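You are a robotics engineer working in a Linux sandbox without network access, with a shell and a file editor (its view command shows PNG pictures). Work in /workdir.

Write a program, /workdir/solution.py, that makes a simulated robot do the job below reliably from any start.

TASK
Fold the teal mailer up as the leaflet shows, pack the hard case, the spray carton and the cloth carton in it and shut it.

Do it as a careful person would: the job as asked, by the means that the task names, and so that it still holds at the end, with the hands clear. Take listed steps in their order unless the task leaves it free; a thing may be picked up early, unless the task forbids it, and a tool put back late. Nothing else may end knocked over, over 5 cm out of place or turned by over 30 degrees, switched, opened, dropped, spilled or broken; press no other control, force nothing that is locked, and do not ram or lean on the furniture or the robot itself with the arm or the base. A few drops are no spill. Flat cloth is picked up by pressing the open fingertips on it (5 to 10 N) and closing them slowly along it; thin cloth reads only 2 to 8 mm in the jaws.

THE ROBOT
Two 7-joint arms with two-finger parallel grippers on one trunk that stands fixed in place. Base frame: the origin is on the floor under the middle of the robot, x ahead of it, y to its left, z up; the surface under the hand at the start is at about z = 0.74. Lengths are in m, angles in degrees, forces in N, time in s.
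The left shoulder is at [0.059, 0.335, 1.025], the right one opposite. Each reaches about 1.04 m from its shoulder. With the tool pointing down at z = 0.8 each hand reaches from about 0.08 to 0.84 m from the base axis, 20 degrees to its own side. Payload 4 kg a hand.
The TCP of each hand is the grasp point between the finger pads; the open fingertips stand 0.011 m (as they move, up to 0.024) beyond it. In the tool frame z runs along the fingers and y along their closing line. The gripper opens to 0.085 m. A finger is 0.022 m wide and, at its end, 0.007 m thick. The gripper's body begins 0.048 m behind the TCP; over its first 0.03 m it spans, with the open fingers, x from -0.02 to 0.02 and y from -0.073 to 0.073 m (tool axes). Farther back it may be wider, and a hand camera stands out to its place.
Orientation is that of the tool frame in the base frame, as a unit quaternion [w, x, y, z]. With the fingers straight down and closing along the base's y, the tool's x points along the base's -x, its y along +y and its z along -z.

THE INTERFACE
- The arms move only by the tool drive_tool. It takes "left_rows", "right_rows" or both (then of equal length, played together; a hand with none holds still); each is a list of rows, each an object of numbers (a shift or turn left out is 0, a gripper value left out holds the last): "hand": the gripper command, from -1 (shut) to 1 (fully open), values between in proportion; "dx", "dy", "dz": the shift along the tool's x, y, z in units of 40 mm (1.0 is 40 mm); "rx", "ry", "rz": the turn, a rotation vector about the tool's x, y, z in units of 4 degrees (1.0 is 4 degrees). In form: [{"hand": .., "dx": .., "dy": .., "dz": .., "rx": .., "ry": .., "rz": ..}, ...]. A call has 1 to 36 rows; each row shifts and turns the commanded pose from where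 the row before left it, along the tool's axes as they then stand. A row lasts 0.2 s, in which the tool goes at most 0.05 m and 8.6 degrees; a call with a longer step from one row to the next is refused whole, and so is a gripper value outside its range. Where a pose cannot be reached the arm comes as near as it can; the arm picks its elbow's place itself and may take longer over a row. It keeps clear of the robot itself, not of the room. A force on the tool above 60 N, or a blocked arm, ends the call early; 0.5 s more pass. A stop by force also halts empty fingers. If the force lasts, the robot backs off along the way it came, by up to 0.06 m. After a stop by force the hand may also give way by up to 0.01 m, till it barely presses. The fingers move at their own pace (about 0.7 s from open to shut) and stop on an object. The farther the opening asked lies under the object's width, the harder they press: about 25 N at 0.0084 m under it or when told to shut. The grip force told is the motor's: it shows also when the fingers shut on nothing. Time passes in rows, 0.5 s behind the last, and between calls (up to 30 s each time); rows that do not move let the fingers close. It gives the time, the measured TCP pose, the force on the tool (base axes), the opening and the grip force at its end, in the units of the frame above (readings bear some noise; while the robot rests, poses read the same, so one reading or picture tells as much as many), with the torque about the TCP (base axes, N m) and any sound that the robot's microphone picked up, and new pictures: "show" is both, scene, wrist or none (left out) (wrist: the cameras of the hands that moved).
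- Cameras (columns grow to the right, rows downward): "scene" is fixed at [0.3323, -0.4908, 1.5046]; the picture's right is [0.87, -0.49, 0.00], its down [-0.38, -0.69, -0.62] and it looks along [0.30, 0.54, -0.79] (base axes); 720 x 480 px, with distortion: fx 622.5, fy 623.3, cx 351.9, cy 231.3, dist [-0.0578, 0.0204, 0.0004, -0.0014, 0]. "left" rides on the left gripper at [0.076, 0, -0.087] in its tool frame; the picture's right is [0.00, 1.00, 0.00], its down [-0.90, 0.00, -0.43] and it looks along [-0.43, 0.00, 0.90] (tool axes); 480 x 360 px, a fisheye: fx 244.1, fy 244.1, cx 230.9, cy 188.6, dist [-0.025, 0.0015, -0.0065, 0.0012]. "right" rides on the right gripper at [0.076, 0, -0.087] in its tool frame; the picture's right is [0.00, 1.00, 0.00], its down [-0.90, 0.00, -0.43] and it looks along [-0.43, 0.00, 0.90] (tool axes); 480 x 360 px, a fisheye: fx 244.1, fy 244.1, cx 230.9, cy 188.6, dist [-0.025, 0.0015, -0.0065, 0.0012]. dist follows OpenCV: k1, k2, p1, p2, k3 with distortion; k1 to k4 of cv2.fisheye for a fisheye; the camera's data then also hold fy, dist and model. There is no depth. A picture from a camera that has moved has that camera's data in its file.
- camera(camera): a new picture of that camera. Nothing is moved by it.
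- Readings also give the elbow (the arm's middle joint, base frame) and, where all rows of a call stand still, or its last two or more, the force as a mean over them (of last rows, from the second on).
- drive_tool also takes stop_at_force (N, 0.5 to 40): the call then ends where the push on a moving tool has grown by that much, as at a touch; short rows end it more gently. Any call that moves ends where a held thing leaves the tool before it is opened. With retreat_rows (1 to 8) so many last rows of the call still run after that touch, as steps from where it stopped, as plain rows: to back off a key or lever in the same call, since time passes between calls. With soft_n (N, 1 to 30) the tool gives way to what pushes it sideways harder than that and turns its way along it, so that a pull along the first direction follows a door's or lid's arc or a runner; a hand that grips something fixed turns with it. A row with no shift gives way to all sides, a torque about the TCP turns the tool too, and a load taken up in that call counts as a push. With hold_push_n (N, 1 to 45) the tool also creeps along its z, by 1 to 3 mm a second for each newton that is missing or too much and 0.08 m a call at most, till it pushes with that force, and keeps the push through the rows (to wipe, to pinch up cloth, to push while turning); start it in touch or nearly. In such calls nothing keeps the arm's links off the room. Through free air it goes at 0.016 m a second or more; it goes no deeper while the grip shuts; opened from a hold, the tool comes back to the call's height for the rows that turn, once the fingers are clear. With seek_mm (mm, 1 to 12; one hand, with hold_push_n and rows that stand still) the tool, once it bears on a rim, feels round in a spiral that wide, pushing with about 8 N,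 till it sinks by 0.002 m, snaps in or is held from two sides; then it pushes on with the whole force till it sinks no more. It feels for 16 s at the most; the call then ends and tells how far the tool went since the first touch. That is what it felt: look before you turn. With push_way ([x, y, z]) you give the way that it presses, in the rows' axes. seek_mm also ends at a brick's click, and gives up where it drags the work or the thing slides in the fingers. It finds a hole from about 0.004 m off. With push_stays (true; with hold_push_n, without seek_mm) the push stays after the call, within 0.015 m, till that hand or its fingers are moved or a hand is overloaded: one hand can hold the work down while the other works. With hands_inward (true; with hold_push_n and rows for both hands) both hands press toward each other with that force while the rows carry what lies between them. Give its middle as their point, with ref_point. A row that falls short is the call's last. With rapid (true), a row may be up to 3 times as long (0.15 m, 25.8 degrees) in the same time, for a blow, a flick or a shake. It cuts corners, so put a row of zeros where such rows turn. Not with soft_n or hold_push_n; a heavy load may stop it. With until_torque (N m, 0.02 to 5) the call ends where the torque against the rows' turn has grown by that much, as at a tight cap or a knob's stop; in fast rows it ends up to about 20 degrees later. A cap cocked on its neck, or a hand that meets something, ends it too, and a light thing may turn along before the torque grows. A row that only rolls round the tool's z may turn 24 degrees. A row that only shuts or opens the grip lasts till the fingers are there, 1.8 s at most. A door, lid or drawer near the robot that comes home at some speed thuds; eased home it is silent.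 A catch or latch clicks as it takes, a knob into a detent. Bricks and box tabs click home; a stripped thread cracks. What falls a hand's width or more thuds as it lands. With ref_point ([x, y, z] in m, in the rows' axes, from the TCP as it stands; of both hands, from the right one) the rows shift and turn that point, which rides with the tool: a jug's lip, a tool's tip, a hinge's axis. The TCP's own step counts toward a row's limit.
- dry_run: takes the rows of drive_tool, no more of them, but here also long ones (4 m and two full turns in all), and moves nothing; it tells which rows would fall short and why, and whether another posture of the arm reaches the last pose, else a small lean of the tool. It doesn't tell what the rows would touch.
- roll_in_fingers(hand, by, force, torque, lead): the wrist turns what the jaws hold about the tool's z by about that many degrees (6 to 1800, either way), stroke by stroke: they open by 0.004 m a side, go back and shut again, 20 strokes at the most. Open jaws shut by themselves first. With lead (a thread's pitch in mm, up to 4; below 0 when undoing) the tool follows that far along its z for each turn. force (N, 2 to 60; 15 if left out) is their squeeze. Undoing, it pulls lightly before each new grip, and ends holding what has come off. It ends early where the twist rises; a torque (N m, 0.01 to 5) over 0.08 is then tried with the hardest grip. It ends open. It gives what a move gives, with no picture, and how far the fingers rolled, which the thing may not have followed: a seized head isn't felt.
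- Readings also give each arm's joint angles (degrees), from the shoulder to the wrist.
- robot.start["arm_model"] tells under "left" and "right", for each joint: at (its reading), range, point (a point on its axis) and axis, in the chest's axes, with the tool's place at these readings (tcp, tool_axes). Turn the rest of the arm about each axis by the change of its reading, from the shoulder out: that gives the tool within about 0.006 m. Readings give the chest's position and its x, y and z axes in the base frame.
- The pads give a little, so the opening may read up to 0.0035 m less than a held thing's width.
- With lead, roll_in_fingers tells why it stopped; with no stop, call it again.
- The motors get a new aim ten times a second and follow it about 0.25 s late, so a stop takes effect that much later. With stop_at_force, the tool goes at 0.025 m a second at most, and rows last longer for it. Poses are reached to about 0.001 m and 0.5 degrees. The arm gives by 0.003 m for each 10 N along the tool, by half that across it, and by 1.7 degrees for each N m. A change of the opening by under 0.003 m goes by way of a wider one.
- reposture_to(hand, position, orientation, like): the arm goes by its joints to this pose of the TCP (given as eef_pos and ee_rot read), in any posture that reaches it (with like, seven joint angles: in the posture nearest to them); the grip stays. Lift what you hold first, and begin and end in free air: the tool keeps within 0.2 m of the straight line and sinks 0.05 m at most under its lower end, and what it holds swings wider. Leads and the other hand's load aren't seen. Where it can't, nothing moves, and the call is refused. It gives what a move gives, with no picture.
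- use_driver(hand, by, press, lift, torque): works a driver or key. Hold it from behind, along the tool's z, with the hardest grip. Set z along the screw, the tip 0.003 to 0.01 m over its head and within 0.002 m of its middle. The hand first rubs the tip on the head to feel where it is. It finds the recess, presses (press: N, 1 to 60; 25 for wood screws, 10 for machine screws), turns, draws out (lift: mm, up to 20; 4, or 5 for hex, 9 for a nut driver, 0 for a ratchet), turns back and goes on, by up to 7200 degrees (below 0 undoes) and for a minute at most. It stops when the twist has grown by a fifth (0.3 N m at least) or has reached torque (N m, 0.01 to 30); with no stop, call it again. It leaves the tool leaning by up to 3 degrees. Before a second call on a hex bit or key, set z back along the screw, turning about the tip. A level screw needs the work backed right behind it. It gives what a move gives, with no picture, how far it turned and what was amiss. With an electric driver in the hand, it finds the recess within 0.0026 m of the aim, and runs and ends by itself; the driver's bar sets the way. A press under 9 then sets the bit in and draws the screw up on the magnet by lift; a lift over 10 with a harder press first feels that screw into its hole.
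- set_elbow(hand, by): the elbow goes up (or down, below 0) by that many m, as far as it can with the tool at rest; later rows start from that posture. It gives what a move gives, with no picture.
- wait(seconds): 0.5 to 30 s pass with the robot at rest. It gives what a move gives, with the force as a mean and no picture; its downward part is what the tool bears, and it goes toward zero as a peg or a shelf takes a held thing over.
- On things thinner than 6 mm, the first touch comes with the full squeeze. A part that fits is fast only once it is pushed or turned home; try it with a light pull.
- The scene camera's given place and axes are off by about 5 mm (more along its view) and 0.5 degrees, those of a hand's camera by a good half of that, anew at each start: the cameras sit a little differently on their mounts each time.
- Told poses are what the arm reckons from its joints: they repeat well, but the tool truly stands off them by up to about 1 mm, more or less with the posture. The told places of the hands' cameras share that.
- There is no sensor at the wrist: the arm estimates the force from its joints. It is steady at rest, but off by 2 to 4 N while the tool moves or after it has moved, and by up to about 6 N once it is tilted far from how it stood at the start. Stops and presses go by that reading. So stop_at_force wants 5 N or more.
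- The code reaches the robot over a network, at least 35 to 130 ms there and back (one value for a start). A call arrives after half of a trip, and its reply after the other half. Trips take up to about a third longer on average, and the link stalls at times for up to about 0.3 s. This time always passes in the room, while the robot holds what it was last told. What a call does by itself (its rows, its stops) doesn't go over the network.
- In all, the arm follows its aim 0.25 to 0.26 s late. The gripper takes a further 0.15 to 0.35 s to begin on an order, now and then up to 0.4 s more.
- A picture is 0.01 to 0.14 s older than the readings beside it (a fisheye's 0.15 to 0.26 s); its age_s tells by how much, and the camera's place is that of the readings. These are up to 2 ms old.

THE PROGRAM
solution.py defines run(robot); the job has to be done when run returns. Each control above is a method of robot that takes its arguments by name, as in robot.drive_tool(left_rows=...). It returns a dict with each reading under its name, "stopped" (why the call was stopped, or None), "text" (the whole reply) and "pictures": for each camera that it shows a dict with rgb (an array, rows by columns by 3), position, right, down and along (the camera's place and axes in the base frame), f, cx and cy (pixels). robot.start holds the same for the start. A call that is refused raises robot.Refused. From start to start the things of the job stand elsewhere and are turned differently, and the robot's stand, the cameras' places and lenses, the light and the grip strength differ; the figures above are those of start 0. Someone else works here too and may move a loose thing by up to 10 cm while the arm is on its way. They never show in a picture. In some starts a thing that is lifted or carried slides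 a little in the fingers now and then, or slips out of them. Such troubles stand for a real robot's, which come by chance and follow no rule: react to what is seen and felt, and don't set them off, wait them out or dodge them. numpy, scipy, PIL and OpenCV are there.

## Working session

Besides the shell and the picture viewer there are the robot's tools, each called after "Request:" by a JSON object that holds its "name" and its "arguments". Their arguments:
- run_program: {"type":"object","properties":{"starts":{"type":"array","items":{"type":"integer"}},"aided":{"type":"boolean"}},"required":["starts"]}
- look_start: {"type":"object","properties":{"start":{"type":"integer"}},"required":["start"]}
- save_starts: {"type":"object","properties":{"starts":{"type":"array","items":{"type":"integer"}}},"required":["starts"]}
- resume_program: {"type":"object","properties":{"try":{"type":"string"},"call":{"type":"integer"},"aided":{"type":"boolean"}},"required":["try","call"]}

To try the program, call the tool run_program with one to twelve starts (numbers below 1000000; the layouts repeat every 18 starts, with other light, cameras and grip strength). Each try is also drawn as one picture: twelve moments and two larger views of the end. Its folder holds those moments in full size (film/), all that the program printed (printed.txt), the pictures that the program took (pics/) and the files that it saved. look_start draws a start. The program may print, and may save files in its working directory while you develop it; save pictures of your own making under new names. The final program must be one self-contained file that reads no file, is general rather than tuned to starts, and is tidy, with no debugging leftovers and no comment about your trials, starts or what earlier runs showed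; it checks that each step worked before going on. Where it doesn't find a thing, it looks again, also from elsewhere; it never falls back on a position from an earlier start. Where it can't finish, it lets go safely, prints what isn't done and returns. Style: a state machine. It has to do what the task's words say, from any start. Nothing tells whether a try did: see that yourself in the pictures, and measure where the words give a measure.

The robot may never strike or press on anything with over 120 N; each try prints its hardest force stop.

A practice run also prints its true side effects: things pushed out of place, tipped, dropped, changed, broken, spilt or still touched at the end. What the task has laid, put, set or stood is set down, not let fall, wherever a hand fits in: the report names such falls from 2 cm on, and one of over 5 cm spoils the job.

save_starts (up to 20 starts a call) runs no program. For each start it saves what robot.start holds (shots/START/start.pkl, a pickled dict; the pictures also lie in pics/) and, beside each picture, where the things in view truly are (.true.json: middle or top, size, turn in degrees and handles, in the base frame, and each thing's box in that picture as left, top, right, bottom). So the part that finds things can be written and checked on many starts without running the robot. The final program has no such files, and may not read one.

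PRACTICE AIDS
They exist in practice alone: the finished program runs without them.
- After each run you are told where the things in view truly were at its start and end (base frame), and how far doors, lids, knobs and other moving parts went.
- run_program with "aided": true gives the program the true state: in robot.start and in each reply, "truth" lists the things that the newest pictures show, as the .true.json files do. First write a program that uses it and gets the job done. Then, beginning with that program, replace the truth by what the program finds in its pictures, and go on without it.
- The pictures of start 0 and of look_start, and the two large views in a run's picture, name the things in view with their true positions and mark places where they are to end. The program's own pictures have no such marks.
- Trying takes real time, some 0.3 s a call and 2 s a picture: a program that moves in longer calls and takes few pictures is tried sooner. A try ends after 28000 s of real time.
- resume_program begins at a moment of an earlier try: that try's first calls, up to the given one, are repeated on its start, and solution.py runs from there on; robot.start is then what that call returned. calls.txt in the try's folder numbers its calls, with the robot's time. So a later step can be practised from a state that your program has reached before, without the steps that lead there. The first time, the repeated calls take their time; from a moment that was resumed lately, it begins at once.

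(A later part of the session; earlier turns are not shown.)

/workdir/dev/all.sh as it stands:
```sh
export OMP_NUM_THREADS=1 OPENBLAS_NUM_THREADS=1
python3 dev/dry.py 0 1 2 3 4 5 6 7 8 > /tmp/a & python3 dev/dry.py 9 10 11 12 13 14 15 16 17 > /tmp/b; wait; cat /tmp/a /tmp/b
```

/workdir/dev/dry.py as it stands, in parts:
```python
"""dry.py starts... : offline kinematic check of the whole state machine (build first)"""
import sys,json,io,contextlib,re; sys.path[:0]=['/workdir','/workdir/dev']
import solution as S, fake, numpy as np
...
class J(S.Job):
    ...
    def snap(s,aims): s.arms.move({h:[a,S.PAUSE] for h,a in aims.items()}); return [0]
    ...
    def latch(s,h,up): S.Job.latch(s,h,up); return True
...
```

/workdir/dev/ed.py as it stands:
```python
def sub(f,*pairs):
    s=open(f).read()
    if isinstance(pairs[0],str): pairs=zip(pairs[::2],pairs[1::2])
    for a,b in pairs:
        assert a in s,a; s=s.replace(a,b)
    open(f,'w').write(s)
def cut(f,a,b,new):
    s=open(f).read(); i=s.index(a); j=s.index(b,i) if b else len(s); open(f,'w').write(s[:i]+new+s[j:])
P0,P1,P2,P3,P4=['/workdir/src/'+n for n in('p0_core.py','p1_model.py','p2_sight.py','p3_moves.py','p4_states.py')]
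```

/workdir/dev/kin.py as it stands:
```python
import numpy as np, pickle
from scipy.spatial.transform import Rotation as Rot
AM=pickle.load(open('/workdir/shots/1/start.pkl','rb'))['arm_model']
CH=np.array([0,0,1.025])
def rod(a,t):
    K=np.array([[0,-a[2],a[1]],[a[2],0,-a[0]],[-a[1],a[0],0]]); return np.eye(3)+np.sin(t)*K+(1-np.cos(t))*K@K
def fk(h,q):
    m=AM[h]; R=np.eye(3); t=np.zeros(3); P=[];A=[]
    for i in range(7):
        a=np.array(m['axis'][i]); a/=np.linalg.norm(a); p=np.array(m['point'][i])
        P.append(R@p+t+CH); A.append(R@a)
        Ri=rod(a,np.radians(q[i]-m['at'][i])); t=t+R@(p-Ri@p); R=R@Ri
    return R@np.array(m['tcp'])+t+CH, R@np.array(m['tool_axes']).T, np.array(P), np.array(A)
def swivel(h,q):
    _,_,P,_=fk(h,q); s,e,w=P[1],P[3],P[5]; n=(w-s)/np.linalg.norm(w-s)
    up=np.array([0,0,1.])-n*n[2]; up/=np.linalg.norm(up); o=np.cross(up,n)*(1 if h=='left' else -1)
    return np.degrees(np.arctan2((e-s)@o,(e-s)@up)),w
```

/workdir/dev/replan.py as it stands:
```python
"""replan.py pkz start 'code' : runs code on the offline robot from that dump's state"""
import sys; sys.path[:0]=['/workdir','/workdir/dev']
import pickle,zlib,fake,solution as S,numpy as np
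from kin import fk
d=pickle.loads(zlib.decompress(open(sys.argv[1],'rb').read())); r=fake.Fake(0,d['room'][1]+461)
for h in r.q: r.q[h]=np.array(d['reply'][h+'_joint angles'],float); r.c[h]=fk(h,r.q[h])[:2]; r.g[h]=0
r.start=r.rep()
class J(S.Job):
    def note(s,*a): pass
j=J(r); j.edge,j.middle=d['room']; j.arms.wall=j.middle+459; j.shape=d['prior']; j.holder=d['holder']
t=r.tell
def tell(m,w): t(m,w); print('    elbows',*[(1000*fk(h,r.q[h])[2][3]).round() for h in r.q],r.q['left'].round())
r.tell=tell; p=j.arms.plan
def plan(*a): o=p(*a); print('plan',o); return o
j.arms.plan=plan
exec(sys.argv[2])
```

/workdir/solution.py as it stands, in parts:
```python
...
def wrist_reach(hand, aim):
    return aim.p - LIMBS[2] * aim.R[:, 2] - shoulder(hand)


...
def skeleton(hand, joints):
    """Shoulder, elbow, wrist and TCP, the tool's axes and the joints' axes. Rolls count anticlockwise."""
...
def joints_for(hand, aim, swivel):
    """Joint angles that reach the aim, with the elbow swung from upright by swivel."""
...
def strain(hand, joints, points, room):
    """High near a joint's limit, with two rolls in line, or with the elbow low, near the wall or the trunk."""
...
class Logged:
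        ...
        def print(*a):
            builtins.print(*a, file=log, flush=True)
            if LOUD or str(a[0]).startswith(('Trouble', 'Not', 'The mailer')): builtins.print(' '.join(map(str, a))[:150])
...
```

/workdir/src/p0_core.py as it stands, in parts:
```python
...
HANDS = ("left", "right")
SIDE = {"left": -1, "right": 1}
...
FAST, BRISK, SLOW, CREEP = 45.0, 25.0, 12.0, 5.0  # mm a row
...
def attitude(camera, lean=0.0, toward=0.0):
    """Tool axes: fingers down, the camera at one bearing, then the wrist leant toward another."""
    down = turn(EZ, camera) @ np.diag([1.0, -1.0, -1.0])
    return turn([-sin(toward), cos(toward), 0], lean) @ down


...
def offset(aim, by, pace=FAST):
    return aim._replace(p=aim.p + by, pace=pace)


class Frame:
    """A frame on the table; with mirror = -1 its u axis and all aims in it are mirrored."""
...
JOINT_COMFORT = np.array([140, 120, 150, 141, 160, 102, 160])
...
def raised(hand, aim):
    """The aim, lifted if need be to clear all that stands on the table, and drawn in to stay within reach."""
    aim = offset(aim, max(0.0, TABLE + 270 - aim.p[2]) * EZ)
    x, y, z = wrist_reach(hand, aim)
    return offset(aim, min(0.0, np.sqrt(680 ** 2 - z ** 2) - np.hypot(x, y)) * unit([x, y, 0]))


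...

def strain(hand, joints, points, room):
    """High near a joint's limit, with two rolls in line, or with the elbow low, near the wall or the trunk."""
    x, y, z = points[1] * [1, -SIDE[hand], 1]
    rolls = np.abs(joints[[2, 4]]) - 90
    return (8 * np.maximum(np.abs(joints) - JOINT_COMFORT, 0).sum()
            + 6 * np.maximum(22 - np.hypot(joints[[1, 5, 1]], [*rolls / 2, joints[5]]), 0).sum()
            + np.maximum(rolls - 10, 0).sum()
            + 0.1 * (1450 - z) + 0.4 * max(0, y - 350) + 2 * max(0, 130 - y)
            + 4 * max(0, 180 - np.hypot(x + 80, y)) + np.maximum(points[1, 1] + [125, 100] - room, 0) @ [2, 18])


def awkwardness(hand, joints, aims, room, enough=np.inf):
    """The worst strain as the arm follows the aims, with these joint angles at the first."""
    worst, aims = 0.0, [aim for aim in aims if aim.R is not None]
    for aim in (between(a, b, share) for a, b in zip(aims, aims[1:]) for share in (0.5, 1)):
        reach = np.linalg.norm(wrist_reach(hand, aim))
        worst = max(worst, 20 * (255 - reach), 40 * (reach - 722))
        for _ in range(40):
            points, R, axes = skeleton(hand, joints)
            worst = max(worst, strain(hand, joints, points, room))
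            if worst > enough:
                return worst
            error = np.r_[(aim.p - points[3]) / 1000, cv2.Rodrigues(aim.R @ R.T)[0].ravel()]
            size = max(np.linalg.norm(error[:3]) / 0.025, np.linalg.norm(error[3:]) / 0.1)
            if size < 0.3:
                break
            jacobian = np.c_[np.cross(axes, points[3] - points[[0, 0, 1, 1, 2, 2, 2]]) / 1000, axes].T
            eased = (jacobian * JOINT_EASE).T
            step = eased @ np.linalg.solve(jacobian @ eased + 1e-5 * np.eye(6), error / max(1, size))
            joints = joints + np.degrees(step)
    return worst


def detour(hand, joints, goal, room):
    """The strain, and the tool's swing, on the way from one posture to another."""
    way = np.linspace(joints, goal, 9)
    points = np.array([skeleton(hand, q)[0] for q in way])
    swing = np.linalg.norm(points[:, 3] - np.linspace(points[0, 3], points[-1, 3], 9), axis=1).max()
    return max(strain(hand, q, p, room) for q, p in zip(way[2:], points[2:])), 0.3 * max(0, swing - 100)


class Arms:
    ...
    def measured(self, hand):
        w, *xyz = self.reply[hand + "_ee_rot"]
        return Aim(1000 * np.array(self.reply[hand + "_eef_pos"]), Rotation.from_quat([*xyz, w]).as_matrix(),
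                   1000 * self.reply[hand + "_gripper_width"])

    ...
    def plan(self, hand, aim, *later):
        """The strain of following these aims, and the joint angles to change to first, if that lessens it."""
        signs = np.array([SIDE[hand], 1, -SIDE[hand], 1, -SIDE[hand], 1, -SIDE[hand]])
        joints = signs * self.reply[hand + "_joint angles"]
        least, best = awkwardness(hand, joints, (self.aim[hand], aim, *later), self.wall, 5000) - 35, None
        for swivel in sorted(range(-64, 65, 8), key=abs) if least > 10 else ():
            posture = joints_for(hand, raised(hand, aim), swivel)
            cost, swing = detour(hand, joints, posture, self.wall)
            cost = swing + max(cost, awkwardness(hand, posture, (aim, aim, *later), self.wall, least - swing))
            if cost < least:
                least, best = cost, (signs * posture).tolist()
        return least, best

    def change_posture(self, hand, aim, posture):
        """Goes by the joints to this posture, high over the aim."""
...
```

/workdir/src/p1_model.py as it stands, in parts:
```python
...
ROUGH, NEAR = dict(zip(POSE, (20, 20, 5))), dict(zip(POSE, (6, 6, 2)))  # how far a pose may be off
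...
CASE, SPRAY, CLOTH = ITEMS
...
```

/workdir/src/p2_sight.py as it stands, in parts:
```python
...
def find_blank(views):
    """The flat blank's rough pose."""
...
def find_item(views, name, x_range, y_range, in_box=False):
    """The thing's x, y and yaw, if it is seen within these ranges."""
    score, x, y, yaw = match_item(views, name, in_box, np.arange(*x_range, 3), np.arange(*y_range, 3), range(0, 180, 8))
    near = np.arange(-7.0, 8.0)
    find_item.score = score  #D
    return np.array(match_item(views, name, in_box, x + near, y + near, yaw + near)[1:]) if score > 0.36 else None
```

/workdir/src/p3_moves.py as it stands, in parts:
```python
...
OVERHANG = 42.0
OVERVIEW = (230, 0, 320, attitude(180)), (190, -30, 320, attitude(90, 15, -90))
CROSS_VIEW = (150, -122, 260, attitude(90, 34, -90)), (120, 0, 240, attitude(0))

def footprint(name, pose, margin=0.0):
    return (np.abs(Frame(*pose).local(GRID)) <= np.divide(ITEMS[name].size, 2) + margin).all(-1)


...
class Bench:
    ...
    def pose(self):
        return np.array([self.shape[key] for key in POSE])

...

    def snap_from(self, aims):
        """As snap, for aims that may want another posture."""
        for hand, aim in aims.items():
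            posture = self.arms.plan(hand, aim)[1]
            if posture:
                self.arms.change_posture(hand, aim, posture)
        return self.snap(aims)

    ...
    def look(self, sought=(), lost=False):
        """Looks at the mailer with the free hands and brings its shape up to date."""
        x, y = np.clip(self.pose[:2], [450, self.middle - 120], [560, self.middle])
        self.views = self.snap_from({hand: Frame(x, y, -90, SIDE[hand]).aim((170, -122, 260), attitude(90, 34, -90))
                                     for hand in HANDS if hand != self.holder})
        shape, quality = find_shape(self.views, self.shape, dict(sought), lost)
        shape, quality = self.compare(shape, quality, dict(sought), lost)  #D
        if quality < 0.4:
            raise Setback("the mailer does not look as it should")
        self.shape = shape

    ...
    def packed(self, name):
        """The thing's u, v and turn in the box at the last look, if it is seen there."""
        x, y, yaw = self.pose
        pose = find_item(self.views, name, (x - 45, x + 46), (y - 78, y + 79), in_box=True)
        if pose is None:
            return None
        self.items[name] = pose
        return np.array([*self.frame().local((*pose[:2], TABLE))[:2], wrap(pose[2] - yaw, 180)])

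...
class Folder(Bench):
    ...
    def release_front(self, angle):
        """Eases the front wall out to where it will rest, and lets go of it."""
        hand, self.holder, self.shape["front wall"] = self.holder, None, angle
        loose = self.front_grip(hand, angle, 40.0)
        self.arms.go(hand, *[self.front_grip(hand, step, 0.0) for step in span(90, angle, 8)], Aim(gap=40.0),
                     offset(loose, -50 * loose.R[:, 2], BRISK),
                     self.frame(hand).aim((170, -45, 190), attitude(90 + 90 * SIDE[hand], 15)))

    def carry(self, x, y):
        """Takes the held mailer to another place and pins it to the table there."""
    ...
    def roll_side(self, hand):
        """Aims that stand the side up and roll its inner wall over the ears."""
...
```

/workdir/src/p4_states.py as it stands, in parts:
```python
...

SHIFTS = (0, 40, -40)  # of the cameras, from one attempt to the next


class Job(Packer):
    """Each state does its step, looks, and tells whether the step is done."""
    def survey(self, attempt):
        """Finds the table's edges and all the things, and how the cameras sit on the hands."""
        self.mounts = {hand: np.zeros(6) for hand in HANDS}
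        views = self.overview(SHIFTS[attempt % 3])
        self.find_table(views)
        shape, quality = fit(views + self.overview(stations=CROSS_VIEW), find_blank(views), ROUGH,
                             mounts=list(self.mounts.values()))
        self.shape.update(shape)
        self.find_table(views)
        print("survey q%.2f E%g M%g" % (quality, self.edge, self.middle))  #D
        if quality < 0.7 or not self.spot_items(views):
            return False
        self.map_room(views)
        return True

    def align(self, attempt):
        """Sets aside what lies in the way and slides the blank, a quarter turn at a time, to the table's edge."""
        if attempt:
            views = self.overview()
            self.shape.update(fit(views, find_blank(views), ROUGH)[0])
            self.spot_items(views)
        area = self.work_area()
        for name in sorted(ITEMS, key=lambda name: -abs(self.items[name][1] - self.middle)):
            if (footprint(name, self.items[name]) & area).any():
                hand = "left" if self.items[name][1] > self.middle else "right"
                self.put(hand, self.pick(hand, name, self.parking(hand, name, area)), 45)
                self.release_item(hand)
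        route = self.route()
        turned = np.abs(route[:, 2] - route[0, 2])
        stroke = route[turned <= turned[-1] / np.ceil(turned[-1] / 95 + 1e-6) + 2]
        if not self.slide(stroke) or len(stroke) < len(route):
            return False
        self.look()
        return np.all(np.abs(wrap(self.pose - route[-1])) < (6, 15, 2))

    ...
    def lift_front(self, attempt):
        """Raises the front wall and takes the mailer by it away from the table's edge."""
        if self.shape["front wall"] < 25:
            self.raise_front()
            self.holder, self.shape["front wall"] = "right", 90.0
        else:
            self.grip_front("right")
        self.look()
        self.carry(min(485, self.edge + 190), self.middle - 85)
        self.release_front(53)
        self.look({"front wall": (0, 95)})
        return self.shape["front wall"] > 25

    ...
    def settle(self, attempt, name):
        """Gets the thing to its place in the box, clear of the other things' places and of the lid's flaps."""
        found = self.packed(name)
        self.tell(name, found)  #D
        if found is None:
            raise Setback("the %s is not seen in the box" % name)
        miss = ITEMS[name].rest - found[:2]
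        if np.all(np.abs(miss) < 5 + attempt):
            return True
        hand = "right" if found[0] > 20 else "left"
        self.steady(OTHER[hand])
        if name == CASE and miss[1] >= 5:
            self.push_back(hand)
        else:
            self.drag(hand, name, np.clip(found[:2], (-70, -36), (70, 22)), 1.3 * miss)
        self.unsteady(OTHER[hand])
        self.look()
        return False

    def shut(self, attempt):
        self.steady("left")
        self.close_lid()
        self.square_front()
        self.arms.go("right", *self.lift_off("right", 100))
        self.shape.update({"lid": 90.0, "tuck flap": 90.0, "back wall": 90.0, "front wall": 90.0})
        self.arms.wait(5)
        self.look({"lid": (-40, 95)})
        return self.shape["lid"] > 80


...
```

View /tmp/m.png

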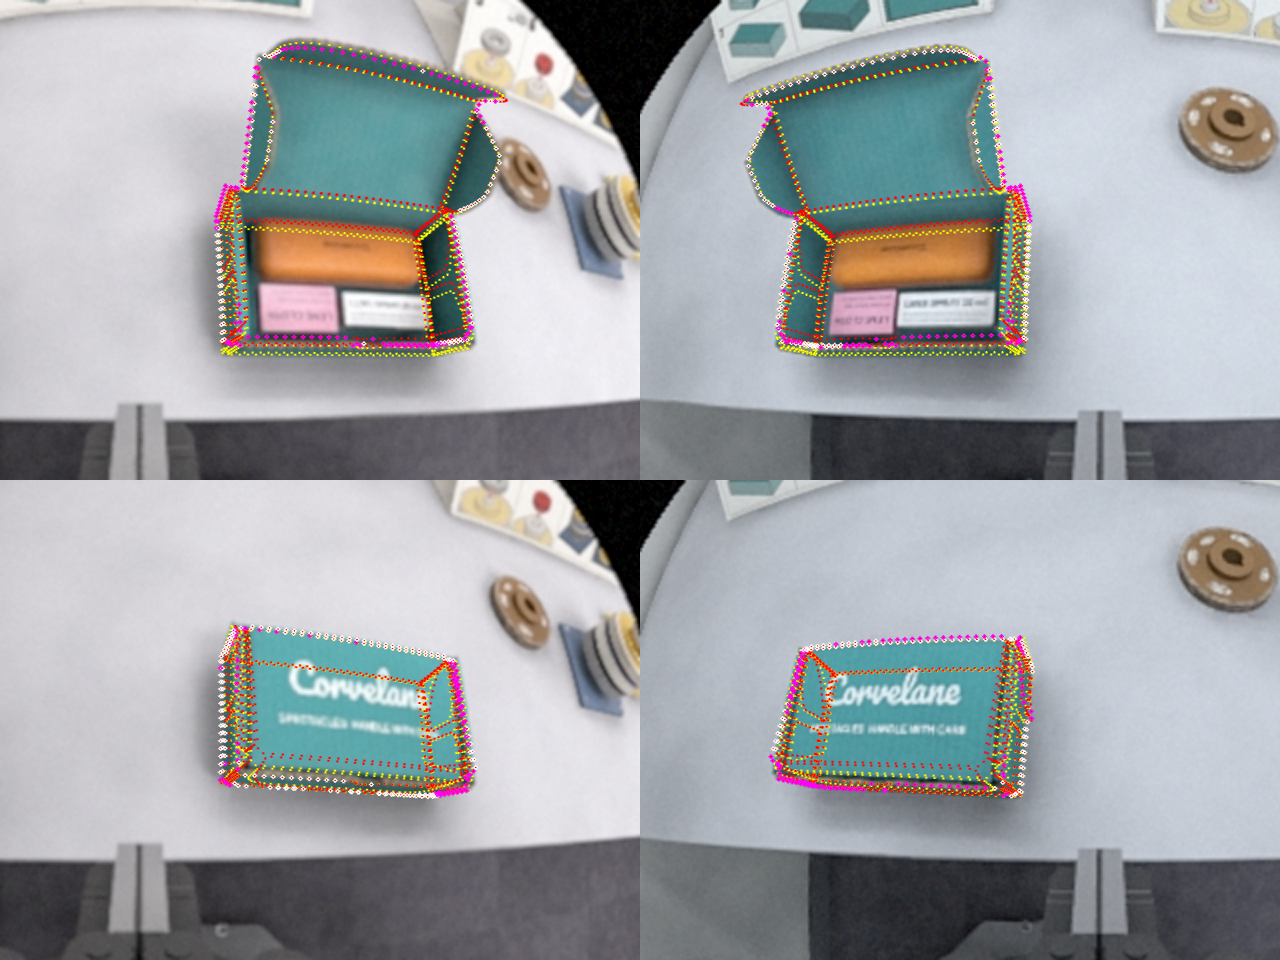

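```bash
cd /workdir && cat > /tmp/e.py <<'E'
import sys; sys.path.insert(0,'/workdir/dev')
from ed import *
cut(P3,'OVERVIEW = ','\n\ndef footprint','''
# Where the hands go to look: u (toward their own sides), v, w and attitude.
OVERVIEW = (230, 0, 320, attitude(180)), (190, -30, 320, attitude(90, 15, -90))
FROM_CORNER = 170, -122, 260, attitude(90, 34, -90)
FROM_FRONT = 110, -150, 265, attitude(0, 25, -90)
FROM_ABOVE = 85, -20, 270, attitude(0, 5)
''')
cut(P3,'    def snap_from(self','        shape, quality = find_shape','''    def tour(self, x, y, stations):
        """What the free hands' cameras see from these stations round that spot."""
        views = []
        for *uvw, R in stations:
            aims = {hand: Frame(x, y, -90, SIDE[hand]).aim(uvw, R) for hand in HANDS if hand != self.holder}
            for hand, aim in aims.items():
                posture = self.arms.plan(hand, aim)[1]
                if posture:
                    self.arms.change_posture(hand, aim, posture)
            views += self.snap(aims)
        return views

    def overview(self, attempt):
        """Views of the whole table, from another place at each attempt."""
        shift = (0, 40, -40)[attempt % 3]
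        return self.tour(500 + shift, 50 - abs(shift), OVERVIEW)

    def look(self, sought=(), lost=False):
        """Looks at the mailer with the free hands and brings its shape up to date."""
        x, y = np.clip(self.pose[:2], [450, self.middle - 120], [560, self.middle])
        self.views = self.tour(x, y, [FROM_CORNER] if self.holder else [FROM_FRONT, FROM_ABOVE])
''')
sub(P3,'find_item(self.views, name, (x - 45','find_item(self.views[-2:], name, (x - 45')
sub(P4,'''SHIFTS = (0, 40, -40)  # of the cameras, from one attempt to the next


''','','self.overview(SHIFTS[attempt % 3])','self.overview(attempt)','self.overview()','self.overview(attempt - 1)',
'self.overview(stations=CROSS_VIEW), find_blank(views), ROUGH,\n                             mounts','self.tour(500, 50, [FROM_CORNER, FROM_FRONT, FROM_ABOVE]), find_blank(views),\n                             ROUGH, mounts',
'self.look({"lid": (-40, 95)})','self.look({"lid": (-40, 75)})','1.3 * miss','miss * (1 if name == CASE else 1.7)')
E
python3 /tmp/e.py && python3 build.py help && sh dev/all.sh; python3 dev/dry.py 2 v | grep -c rp[lr];  python3 dev/dry.py 2 v | grep "snap\|change_post.*rp" | cut -c1-110 | tail -32
```

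```text
0 300 0 t1040 put:hh 0; put:aa -5; release_item:hh 1; release_item:aa -8; change_posture:hh 0; change_posture:aa -10;
1 250 0 t995 release_front:rj4 2; set_back:leaf 11; grip_front:rj4 2; put:hh 0; put:aa -5; release_item:hh 1; release_item:aa -8; change_posture:hh 0; change_posture:aa -10;
2 300 0 t977 put:hh 0; put:aa -5; release_item:hh 1; release_item:aa -8; change_posture:hh 0; change_posture:aa -10;
3 350 50 t912 put:hh 1; put:aa -5; release_item:hh 1; release_item:aa -8; change_posture:hh 0; change_posture:aa -28;
4 300 0 t1014 put:hh 0; put:aa -5; release_item:hh 1; release_item:aa -8; change_posture:hh 0; change_posture:aa -10;
5 400 0 t938 put:hh 0; put:aa -5; release_item:hh 1; release_item:aa -8; change_posture:hh 0; change_posture:aa -8;
6 400 0 t915 put:hh 0; put:aa -5; release_item:hh 1; release_item:aa -8; change_posture:hh 0; change_posture:aa -8;
7 300 0 t977 put:hh 0; put:aa -5; release_item:hh 1; release_item:aa -8; change_posture:hh 0; change_posture:aa -10;
8 300 0 t1029 put:hh 0; put:aa -5; release_item:hh 1; release_item:aa -8; change_posture:hh 0; change_posture:aa -10;
9 350 100 t1009 pick:wall 11; snap:wall 11; put:hh 1; put:aa -14; release_item:hh 2; release_item:aa -13; change_posture:hh 1; change_posture:aa -13;
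10 250 0 t1000 release_front:rj4 2; set_back:leaf 11; grip_front:rj4 2; put:hh 0; put:aa -5; release_item:hh 1; release_item:aa -8; change_posture:hh 0; change_posture:aa -10;
11 350 50 t875 put:hh 1; put:aa -5; release_item:hh 1; release_item:aa -8; change_posture:hh 0; change_posture:aa -28;
12 400 0 t906 put:hh 0; put:aa -5; release_item:hh 1; release_item:aa -8; change_posture:hh 0; change_posture:aa -8;
13 300 0 t1010 put:hh 1; put:aa -5; release_item:hh 1; release_item:aa -8; change_posture:hh 0; change_posture:aa -10;
14 350 50 t885 put:hh 1; put:aa -5; release_item:hh 1; release_item:aa -8; change_posture:hh 0; change_posture:aa -28;
15 400 0 t921 put:hh 0; put:aa -5; release_item:hh 1; release_item:aa -8; change_posture:hh 0; change_posture:aa -8;
16 300 0 t1073 put:hh 0; put:aa -5; release_item:hh 1; release_item:aa -8; change_posture:hh 0; change_posture:aa -10;
17 350 50 t951 put:hh 1; put:aa -5; release_item:hh 1; release_item:aa -8; change_posture:hh 0; change_posture:aa -28;
49
264 t731.4 snap             L10   lr   l sw-39 w -12  51 -121 r sw-14 w  13  50 -149 
266 t737.2 change_posture   L296  rpl  l sw  0 w  -4  72 -120 r sw-14 w  13  50 -149 
267 t738.8 snap             L10   lr   l sw  0 w  -4  72 -120 r sw 19 w  11  72 -132 
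269 t744.6 change_posture   L296  rpr  l sw  0 w  -4  72 -120 r sw  0 w -27  65  -79 
279 t765.8 change_posture   L296  rpl  l sw-39 w -12  51 -121 r sw -2 w -15  56  -85 
280 t767.6 snap             L10   lr   l sw-39 w -12  51 -121 r sw -4 w  23  54 -162 
282 t773.4 change_posture   L296  rpl  l sw  0 w  -4  72 -120 r sw -4 w  23  54 -162 
283 t775.0 snap             L10   lr   l sw  0 w  -4  72 -120 r sw  1 w  -4  71 -117 
287 t779.4 snap             L10   r    l sw  0 w  -4  72 -120 r sw -1 w  -2  32  -92 
295 t797.8 change_posture   L296  rpl  l sw-31 w  -3  50 -131 r sw -1 w  -2  52 -124 
297 t804.0 change_posture   L296  rpr  l sw-31 w  -3  50 -131 r sw-22 w   5  49 -138 
298 t805.0 snap             L10   lr   l sw-31 w  -3  50 -131 r sw-22 w   5  49 -138 
300 t810.8 change_posture   L296  rpl  l sw -7 w -11  73 -113 r sw-22 w   5  49 -138 
302 t816.6 change_posture   L296  rpr  l sw -7 w -11  73 -113 r sw  0 w  -4  71 -116 
303 t817.6 snap             L10   lr   l sw -7 w -11  73 -113 r sw  0 w  -4  71 -116 
314 t840.8 change_posture   L296  rpl  l sw-31 w  -3  50 -131 r sw  0 w   8  39 -140 
316 t847.0 change_posture   L296  rpr  l sw-31 w  -3  50 -131 r sw-14 w  13  50 -149 
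317 t848.0 snap             L10   lr   l sw-31 w  -3  50 -131 r sw-14 w  13  50 -149 
319 t853.8 change_posture   L296  rpl  l sw -7 w -11  73 -113 r sw-14 w  13  50 -149 
320 t855.4 snap             L10   lr   l sw -7 w -11  73 -113 r sw 19 w  11  72 -132 
324 t859.8 snap             L10   r    l sw -7 w -11  73 -113 r sw 24 w  35  75 -128 
332 t881.2 change_posture   L296  rpl  l sw-31 w  -3  50 -131 r sw 33 w  51  57  -88 {'hh': 0, 'aa': -10}
333 t884.2 snap             L10   lr   l sw-31 w  -3  50 -131 r sw-11 w  17  51 -153 
335 t890.0 change_posture   L296  rpl  l sw -7 w -11  73 -113 r sw-11 w  17  51 -153 
336 t891.6 snap             L10   lr   l sw -7 w -11  73 -113 r sw 14 w   7  72 -127 
347 t915.2 change_posture   L296  rpl  l sw-31 w  -3  50 -131 r sw 12 w   0  54 -100 
348 t917.0 snap             L10   lr   l sw-31 w  -3  50 -131 r sw-14 w  13  50 -149 
350 t922.8 change_posture   L296  rpl  l sw -7 w -11  73 -113 r sw-14 w  13  50 -149 
351 t924.4 snap             L10   lr   l sw -7 w -11  73 -113 r sw 19 w  11  72 -132 
365 t969.2 snap             L10   lr   l sw -2 w  25  55 -166 r sw-10 w  17  51 -154 {'lj7': 8}
367 t975.0 change_posture   L296  rpl  l sw  0 w  -4  72 -120 r sw-10 w  17  51 -154 {'lj7': 8}
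368 t976.6 snap             L10   lr   l sw  0 w  -4  72 -120 r sw 13 w   6  72 -127 
```

```bash
cd /workdir && cat > /tmp/t.py <<'E'
import sys; sys.path[:0]=['/workdir']
from solution import *
for nm,(*p,R) in dict(corner=FROM_CORNER,f1=(150,-200,250,attitude(90,28,-90)),f2=(130,-190,200,attitude(90,28,-90)),f3=(130,-215,300,attitude(90,22,-90)),f4=(170,-200,260,attitude(120,28,-60)),f5=(170,-190,260,attitude(60,22,-100)),f6=(150,-215,240,attitude(90,18,-90)),a1=(170,-20,260,attitude(90,20,-90)),a2=(170,-30,260,attitude(90,30,-90))).items():
    for x in (455,):
        for h in HANDS:
            a=Frame(x,-15,-90,SIDE[h]).aim(p,R); o=[(round(strain(h,q,skeleton(h,q)[0],500)),s,q.round().astype(int).tolist()) for s in range(-64,65,8) for q in [joints_for(h,a,s)]]
            print(nm,x,h[0],'reach',round(np.linalg.norm(wrist_reach(h,a))),min(o),[c[0] for c in o[4:13]])
E
python3 /tmp/t.py
```

```text
corner 455 l reach 318 (2, 16, [-10, -15, -41, 131, 26, 41, -70]) [833, 783, 597, 342, 62, 11, 2, 3, 4]
corner 455 r reach 303 (3, -24, [2, -21, 39, 134, -15, 37, 52]) [4, 3, 9, 20, 29, 38, 44, 49, 53]
f1 455 l reach 327 (4, 32, [-2, -24, -53, 130, 5, 48, -58]) [98, 250, 293, 269, 146, 54, 18, 6, 4]
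f1 455 r reach 310 (6, -40, [0, -29, 46, 133, 1, 48, 45]) [8, 17, 25, 31, 36, 39, 41, 40, 76]
f2 455 l reach 304 (0, 0, [-77, -2, 0, 134, 38, 48, -103]) [9, 25, 56, 74, 0, 65, 51, 21, 4]
f2 455 r reach 284 (2, -24, [-4, -18, 63, 138, -13, 37, 69]) [4, 2, 8, 4, 10, 13, 45, 34, 32]
f3 455 l reach 393 (4, 32, [-1, -23, -50, 117, -1, 63, -50]) [310, 447, 446, 380, 217, 58, 18, 5, 4]
f3 455 r reach 377 (5, -32, [7, -25, 41, 120, 0, 64, 47]) [5, 15, 24, 31, 36, 40, 43, 43, 81]
f4 455 l reach 292 (7, 40, [2, -33, -27, 136, -23, 48, 17]) [2805, 2721, 2521, 2209, 1791, 1275, 671, 66, 10]
f4 455 r reach 284 (8, -40, [-7, -36, 20, 138, 26, 52, -29]) [8, 20, 35, 49, 61, 72, 81, 88, 93]
f5 455 l reach 355 (3, 24, [0, -19, -49, 124, 6, 57, -82]) [624, 632, 506, 311, 65, 21, 4, 3, 4]
f5 455 r reach 340 (3, -24, [7, -21, 39, 127, -6, 56, 78]) [4, 3, 13, 22, 31, 38, 43, 46, 48]
f6 455 l reach 344 (3, 24, [0, -19, -51, 127, -1, 54, -50]) [531, 553, 441, 259, 61, 18, 4, 3, 4]
f6 455 r reach 327 (3, -24, [7, -21, 40, 130, 0, 54, 46]) [4, 3, 13, 22, 30, 37, 42, 45, 47]
a1 455 l reach 426 (1, 0, [-34, 4, 0, 111, 15, 49, -42]) [586, 152, 64, 30, 1, 30, 51, 29, 4]
a1 455 r reach 415 (0, 0, [29, 2, 0, 113, -13, 48, 36]) [4, 32, 64, 76, 0, 79, 80, 60, 41]
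a2 455 l reach 374 (0, 0, [-41, -1, 0, 121, 30, 41, -61]) [778, 416, 110, 89, 0, 79, 57, 25, 4]
a2 455 r reach 360 (1, 0, [36, -4, 0, 123, -28, 39, 55]) [4, 13, 32, 17, 1, 28, 56, 58, 57]
```

```bash
cd /workdir && cat > /tmp/e.py <<'E'
import sys; sys.path.insert(0,'/workdir/dev')
from ed import *
sub(P3,'110, -150, 265, attitude(0, 25, -90)','140, -200, 250, attitude(90, 24, -90)','85, -20, 270, attitude(0, 5)','170, -35, 260, attitude(90, 20, -90)')
E
python3 /tmp/e.py && python3 build.py help && sh dev/all.sh; python3 dev/dry.py 2 v | grep -c rp[lr]
```

```text
0 300 0 t929 
1 250 0 t871 release_front:rj4 2; set_back:leaf 11; grip_front:rj4 2;
2 300 0 t867 
3 350 50 t845 
4 300 0 t879 latch:wall -24; change_posture:wall -1;
5 400 0 t851 
6 400 0 t831 
7 300 0 t875 
8 300 0 t904 
9 350 100 t854 pick:wall 11; snap:wall 11;
10 250 0 t883 release_front:rj4 2; set_back:leaf 11; grip_front:rj4 2;
11 350 50 t823 
12 400 0 t825 
13 300 0 t907 latch:wall -24; change_posture:wall -1;
14 350 50 t853 
15 400 0 t833 
16 300 0 t946 
17 350 50 t898 
26
```

```bash
cd /workdir && python3 dev/dry.py 4 v q | grep -B3 -A1 "latch" | sed 's/ r sw.\{19\}//; s/  */ /g' | cut -c1-170 | tail -18;  python3 dev/dry.py 2 v q | grep "latch" | sed 's/ r sw.\{19\}//; s/  */ /g' | cut -c1-170 | tail -9; sed -n '/^class Arms/,$p' src/p0_core.py | sed -n '/def change_posture/,/raise/p' | head -3
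```

```text
174 t487.2 latch L1064 l l sw -2 w 71 6 -102{'lj4': 8} [437 158 932] [ 448 -124 795] [ 49 8 20 137] [ 53 48 57 116]
repose left 1 183 False latch
175 t488.4 latch L1064 l l sw 28 w -29 -25 22{'lj4': 5, 'wall': -24} [504 211 844] [ 448 -124 795] [-28 39 -47 137] [ 53 48 57 116]
repose left None 255 True latch
176 t489.8 change_posture L294 l l sw 3 w -32 19 14{'wall': -1} [ 504 211 1010] [ 448 -124 795] [-21 5 -29 123] [ 53 48 57 116]
177 t494.8 change_posture L296 rpl l sw -5 w -49 25 31 [ 504 211 1010] [ 448 -124 795] [ 64 4 62 125] [ 53 48 57 116]
178 t496.2 latch L1064 l l sw-27 w-119 46 100{'lj4': 6} [504 211 844] [ 448 -124 795] [ 43 37 51 139] [ 53 48 57 116]
179 t500.8 latch L1065 l l sw-27 w-138 27 84{'lj4': 5} [504 22 816] [ 448 -124 795] [ 68 44 43 126] [ 53 48 57 116]
180 t505.0 latch L1067 l l sw-23 w-132 -1 80 [505 24 778] [ 448 -124 795] [ 71 48 34 114] [ 53 48 57 116]
181 t508.4 latch L1070 l l sw-24 w-131 0 80 [504 34 778] [ 448 -124 795] [ 71 48 36 116] [ 53 48 57 116]
182 t515.0 latch L1075 l l sw-28 w-133 4 79 [504 34 758] [ 448 -124 795] [ 73 52 38 116] [ 53 48 57 116]
183 t516.6 latch L1079 l l sw-24 w-131 0 80 [504 34 778] [ 448 -124 795] [ 71 48 36 116] [ 53 48 57 116]
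184 t523.2 latch L1075 l l sw-28 w-133 4 79 [504 34 758] [ 448 -124 795] [ 73 52 38 116] [ 53 48 57 116]
185 t524.8 latch L1079 l l sw-24 w-131 0 80 [504 34 778] [ 448 -124 795] [ 71 48 36 116] [ 53 48 57 116]
186 t531.4 latch L1075 l l sw-28 w-133 4 79 [504 34 758] [ 448 -124 795] [ 73 52 38 116] [ 53 48 57 116]
187 t533.0 latch L1079 l l sw-24 w-131 0 80 [504 34 778] [ 448 -124 795] [ 71 48 36 116] [ 53 48 57 116]
188 t535.4 latch L1082 l l sw 7 w-161 -40 133{'hh': 16} [461 125 893] [ 448 -124 795] [ 19 25 -16 108] [ 53 48 57 116]
189 t537.0 snap L10 l l sw 0 w-138 -46 94 [ 370 105 1020] [ 448 -124 795] [ 42 0 -17 122] [ 53 48 57 116]
177 t483.4 latch L1067 l l sw-23 w 53 1 -104 [505 24 778] [ 448 -124 795] [ 70 48 33 114] [ 53 48 57 116]
178 t486.8 latch L1070 l l sw-24 w 53 0 -104 [504 34 778] [ 448 -124 795] [ 71 48 36 116] [ 53 48 57 116]
179 t493.4 latch L1075 l l sw-28 w 51 -5 -105 [504 34 758] [ 448 -124 795] [ 73 52 39 116] [ 53 48 57 116]
180 t495.0 latch L1079 l l sw-24 w 53 0 -104 [504 34 778] [ 448 -124 795] [ 71 48 36 116] [ 53 48 57 116]
181 t501.6 latch L1075 l l sw-28 w 52 -5 -105 [504 34 758] [ 448 -124 795] [ 73 52 39 116] [ 53 48 57 116]
182 t503.2 latch L1079 l l sw-24 w 53 0 -104 [504 34 778] [ 448 -124 795] [ 71 48 36 116] [ 53 48 57 116]
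183 t509.8 latch L1075 l l sw-28 w 52 -5 -105 [504 34 758] [ 448 -124 795] [ 73 52 39 116] [ 53 48 57 116]
184 t511.4 latch L1079 l l sw-24 w 53 0 -104 [504 34 778] [ 448 -124 795] [ 71 48 36 116] [ 53 48 57 116]
185 t513.8 latch L1082 l l sw 9 w 20 41 -47{'hh': 16} [461 125 893] [ 448 -124 795] [ 17 25 -19 108] [ 53 48 57 116]
    def change_posture(self, hand, aim, posture):
        """Goes by the joints to this posture, high over the aim."""
        high = raised(hand, aim)._replace(gap=self.aim[hand].gap)
```

```bash
cd /workdir && cat > /tmp/e.py <<'E'
import sys; sys.path.insert(0,'/workdir/dev')
from ed import *
cut(P0,'def strain(','def awkwardness','''def strains(hand, joints, points, room):
    """These are high near a joint's limit, with rolls in line, or with the elbow low, near the trunk or the wall."""
    x, y, z = points[1] * [1, -SIDE[hand], 1]
    rolls = np.abs(joints[[2, 4]]) - 90
    excess = np.r_[8 * (np.abs(joints) - JOINT_COMFORT), rolls - 10,
                   6 * (22 - np.hypot(joints[[1, 5, 1]], [*rolls / 2, joints[5]])),
                   0.1 * (1450 - z), 0.4 * (y - 350), 130 - y, 4 * (180 - np.hypot(x + 80, y)),
                   [2, 18] * (points[1, 1] + [125, 100] - room)]
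    return np.maximum(excess, 0)


''')
sub(P0,'''"""The worst strain as the arm follows the aims, with these joint angles at the first."""
    worst, aims = 0.0, [''','''"""The sum of the worst strains as the arm follows the aims, with these joint angles at the first."""
    worst, stretch, aims = 0.0, 0.0, [''','worst = max(worst, 20 * (255','stretch = max(stretch, 20 * (255',
'''            worst = max(worst, strain(hand, joints, points, room))
            if worst > enough:
                return worst
''','''            worst = np.maximum(worst, strains(hand, joints, points, room))
            if worst.sum() + stretch > enough:
                return worst.sum() + stretch
''','''np.degrees(step)
    return worst
''','''np.degrees(step)
    return worst.sum() + stretch
''','max(strain(hand, q, p, room) for','max(strains(hand, q, p, room).sum() for')
E
python3 /tmp/e.py && python3 build.py help && cat > /tmp/x.py <<'E'
import io,contextlib,copy
q0=copy.deepcopy((r.q,r.c)); r.tell=t; j.arms.plan=p
for x in (505,530,550):
  for y in (-105,-65,-25):
    r.q,r.c=copy.deepcopy(q0); j.arms.reply=r.rep(); j.arms.aim={h:j.arms.measured(h) for h in r.q}; j.shape.update(x=x,y=y); b=io.StringIO()
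    with contextlib.redirect_stdout(b): j.latch('left',j.roll_side('left'))
    L=b.getvalue().split('\n'); print(x,y,[l[12:] for l in L if l.startswith('repose')],[' '.join(l.split(' l sw')[-1].split(' r sw')[0].split()) for l in L[-12:-8]])
E
python3 dev/replan.py runs/058_start10/look17.pkz "$(cat /tmp/x.py)"
```

```text
505 -105 ['0.5 224 True latch'] ['5 w 10 -23 -31', '-3 w -20 -16 -29', '-29 w -29 7 -27', '-28 w -28 6 -26']
505 -65 ['0.5 279 True latch'] ['-37 w-116 55 94', '-36 w-129 33 72', '-21 w-109 -2 58', '-25 w-109 1 57']
505 -25 ['0.5 235 False latch', '1 296 True latch'] ['-29 w-114 51 103', '-28 w-136 33 88', '-28 w-132 6 82', '-29 w-132 9 83']
530 -105 ['0.5 185 True latch'] ['8 w 5 -19 -23', '-1 w -23 -14 -22', '-30 w -32 9 -22', '-28 w -32 7 -21']
530 -65 ['0.5 236 False latch', '1 236 True latch'] ['-30 w-116 47 95', '-29 w-131 27 78', '-19 w-119 -4 71', '-21 w-119 -1 71']
530 -25 ['0.5 224 False latch', '1 230 False latch'] ['4 w 40 -22 -46', '-3 w 5 -20 -43', '-21 w -6 -3 -39', '-21 w -5 -4 -38']
550 -105 ['0.5 170 True latch'] ['10 w 1 -16 -18', '-1 w -25 -12 -19', '-30 w -32 10 -20', '-29 w -32 8 -19']
550 -65 ['0.5 186 False latch', '1 190 True latch'] ['-26 w-116 43 94', '-25 w-131 24 80', '-17 w-121 -6 75', '-18 w-120 -4 74']
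550 -25 ['0.5 180 False latch', '1 201 False latch'] ['-22 w 66 -43 -80', '-22 w 45 -27 -89', '-23 w 48 -2 -93', '-24 w 48 -4 -92']
```

```bash
cd /workdir && sh dev/all.sh && python3 build.py tries=9
```

```text
0 300 0 t939 
1 250 0 t872 release_front:rj4 2; set_back:leaf 11; grip_front:rj4 2;
2 300 0 t880 
3 350 50 t877 
4 300 0 t899 latch:wall -24; change_posture:wall -1;
5 400 0 t866 
6 400 0 t850 
7 300 0 t883 
8 300 0 t915 
9 350 100 t865 pick:wall 11; snap:wall 11;
10 250 0 t880 release_front:rj4 2; set_back:leaf 11; grip_front:rj4 2;
11 350 50 t852 
12 400 0 t849 
13 300 0 t921 latch:wall -24; change_posture:wall -1;
14 350 50 t880 
15 400 0 t848 
16 300 0 t959 
17 350 50 t949 
```

```bash
cd /workdir && cat > /tmp/e.py <<'E'
import sys; sys.path.insert(0,'/workdir/dev')
from ed import *
cut(P0,'        least, best = awkwardness(','            if cost < least:','''        # The approach is counted by itself too, so that a strain that comes later anyway does not hide its own.
        least, best = sum(awkwardness(hand, joints, (self.aim[hand], aim, *more), self.wall, 5000)
                          for more in ((), later)) - 50, None
        for swivel in sorted(range(-64, 65, 8), key=abs) if least > 15 else ():
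            posture = joints_for(hand, raised(hand, aim), swivel)
            cost = detour(hand, joints, posture, self.wall)
            for more in ((), later):
                cost += awkwardness(hand, posture, (aim, aim, *more), self.wall, least - cost)
''')
sub(P0,'''"""The strain, and the tool's swing, on''','''"""The strain, with the tool's swing, on''','''    return max(strains(hand, q, p, room).sum() for q, p in zip(way[2:], points[2:])), 0.3 * max(0, swing - 100)''',
'''    return max(strains(hand, q, p, room)[-4:].sum() for q, p in zip(way[2:], points[2:])) + 0.3 * max(0, swing - 100)''','''"""The strain, with the tool's swing, on''','''"""The elbow's strain, with the tool's swing, on''')
E
python3 /tmp/e.py && python3 build.py help && sed -i 's/>300/>500/' dev/dry.py && sh dev/all.sh
```

```text
0 300 0 t962 change_posture:hh 3;
1 250 0 t899 release_front:rj4 2; set_back:leaf 11; grip_front:rj4 1; change_posture:hh 3;
2 300 0 t908 change_posture:hh 3;
3 350 50 t876 
4 300 0 t921 change_posture:hh 3;
5 400 0 t872 release_front:rj4 0; change_posture:hh 3;
6 400 0 t851 release_front:rj4 0; change_posture:hh 3;
7 300 0 t908 change_posture:hh 3;
8 300 0 t938 change_posture:hh 3;
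9 350 100 t894 change_posture:hh 4; pick:wall 11; snap:wall 11;
10 250 0 t914 release_front:rj4 2; set_back:leaf 11; grip_front:rj4 1; change_posture:hh 3;
11 350 50 t860 
12 400 0 t847 release_front:rj4 0;
13 300 0 t946 change_posture:hh 3;
14 350 50 t885 
15 400 0 t852 release_front:rj4 0;
16 300 0 t984 change_posture:hh 3;
17 350 50 t944 
```

```bash
cd /workdir && python3 dev/dry.py 5 v q | grep -B3 -A1 "'hh': 3\|'rj4': 0" | sed 's/  */ /g' | cut -c1-190
```

```text
 63 t137.4 snap L10 l l sw-16 w 19 34 -48 r sw 37 w 45 30 17 [ 343 210 1020] [422 -19 801] [ 7 -18 -28 134] [ -2 50 -51 109]
 64 t139.2 carry L986 r l sw-16 w 19 34 -48 r sw 40 w 44 33 27 [ 343 210 1020] [ 429 -104 816] [ 7 -18 -28 134] [-18 48 -57 115]
 65 t140.6 carry L988 r l sw-16 w 19 34 -48 r sw 38 w 46 29 25 [ 343 210 1020] [ 429 -104 795] [ 7 -18 -28 134] [-16 50 -54 115]
 66 t143.8 release_front L975 r l sw-16 w 19 34 -48 r sw 8 w -9 54 87 {'rj4': 0, 'rmast': 19} [ 343 210 1020] [ 440 -221 953] [ 7 -18 -28 134] [-14 19 -24 107]
 67 t144.6 change_posture L297 l l sw-16 w 19 34 -48 r sw 8 w -9 54 87 [ 343 210 1020] [ 440 -221 953] [ 7 -18 -28 134] [-14 19 -24 107]
--
293 t780.2 put L1180 r l sw 0 w 14 49 -41 r sw-23 w -22 42 -26 {'hh': 20} [ 433 155 1023] [450 28 853] [ 30 5 -3 110] [71 40 38 96]
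294 t783.6 put L1182 r l sw 0 w 14 49 -41 r sw-22 w -27 33 -23 {'hh': 20} [ 433 155 1023] [450 28 785] [ 30 5 -3 110] [68 46 33 99]
295 t785.4 release_item L1187 r l sw 0 w 14 49 -41 r sw-23 w -21 45 -27 {'hh': 20} [ 433 155 1023] [450 28 875] [ 30 5 -3 110] [72 38 39 95]
296 t786.8 change_posture L297 r l sw 0 w 14 49 -41 r sw-23 w -14 66 -31 {'hh': 3} [ 433 155 1023] [ 450 28 1010] [ 30 5 -3 110] [75 30 45 82]
297 t791.8 change_posture L299 rpr l sw 0 w 14 49 -41 r sw-23 w 5 49 -50 {'hh': 3} [ 433 155 1023] [ 267 -155 1012] [ 30 5 -3 110] [ 2 -19 -45 128]
298 t793.4 snap L10 lr l sw -4 w 23 53 -77 r sw-23 w 5 49 -50 [ 267 125 1012] [ 267 -155 1012] [ 44 -8 -21 125] [ 2 -19 -45 128]
```

```bash
cd /workdir && cat > /tmp/e.py <<'E'
import sys; sys.path.insert(0,'/workdir/dev')
from ed import *
sub(P3,'170, -35, 260, attitude(90, 20, -90)','205, -40, 260, attitude(90, 20, -90)','offset(loose, -50 * loose.R[:, 2], BRISK),','offset(loose, -40 * loose.R[:, 2], BRISK),')
sub(P4,'self.carry(min(485, self.edge + 190), self.middle - 85)','self.carry(min(495, self.edge + 190), self.middle - 72)')
E
python3 /tmp/e.py && python3 build.py help && sh dev/all.sh && python3 build.py tries=3
```

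```text
0 300 0 t944 set_back:leaf 11;
1 250 0 t898 set_back:leaf 11;
2 300 0 t888 set_back:leaf 11;
3 350 50 t883 
4 300 0 t897 set_back:leaf 11;
5 400 0 t869 
6 400 0 t858 
7 300 0 t892 set_back:leaf 11;
8 300 0 t932 set_back:leaf 11;
9 350 100 t896 pick:wall 11; snap:wall 11;
10 250 0 t905 set_back:leaf 11;
11 350 50 t855 
12 400 0 t850 
13 300 0 t927 set_back:leaf 11;
14 350 50 t882 
15 400 0 t850 
16 300 0 t971 set_back:leaf 11;
17 350 50 t949 
```

```bash
cd /workdir && ls runs | tail -3 && python3 build.py tries=3 && tail -1 solution.py | cut -c1-120
```

```text
058_start8
059_start10
060_start11
LOUD=False;PATIENCE=3;HELP=False;FIRST=0;LAST=99;RESUME=None;EXTRA=[]
```

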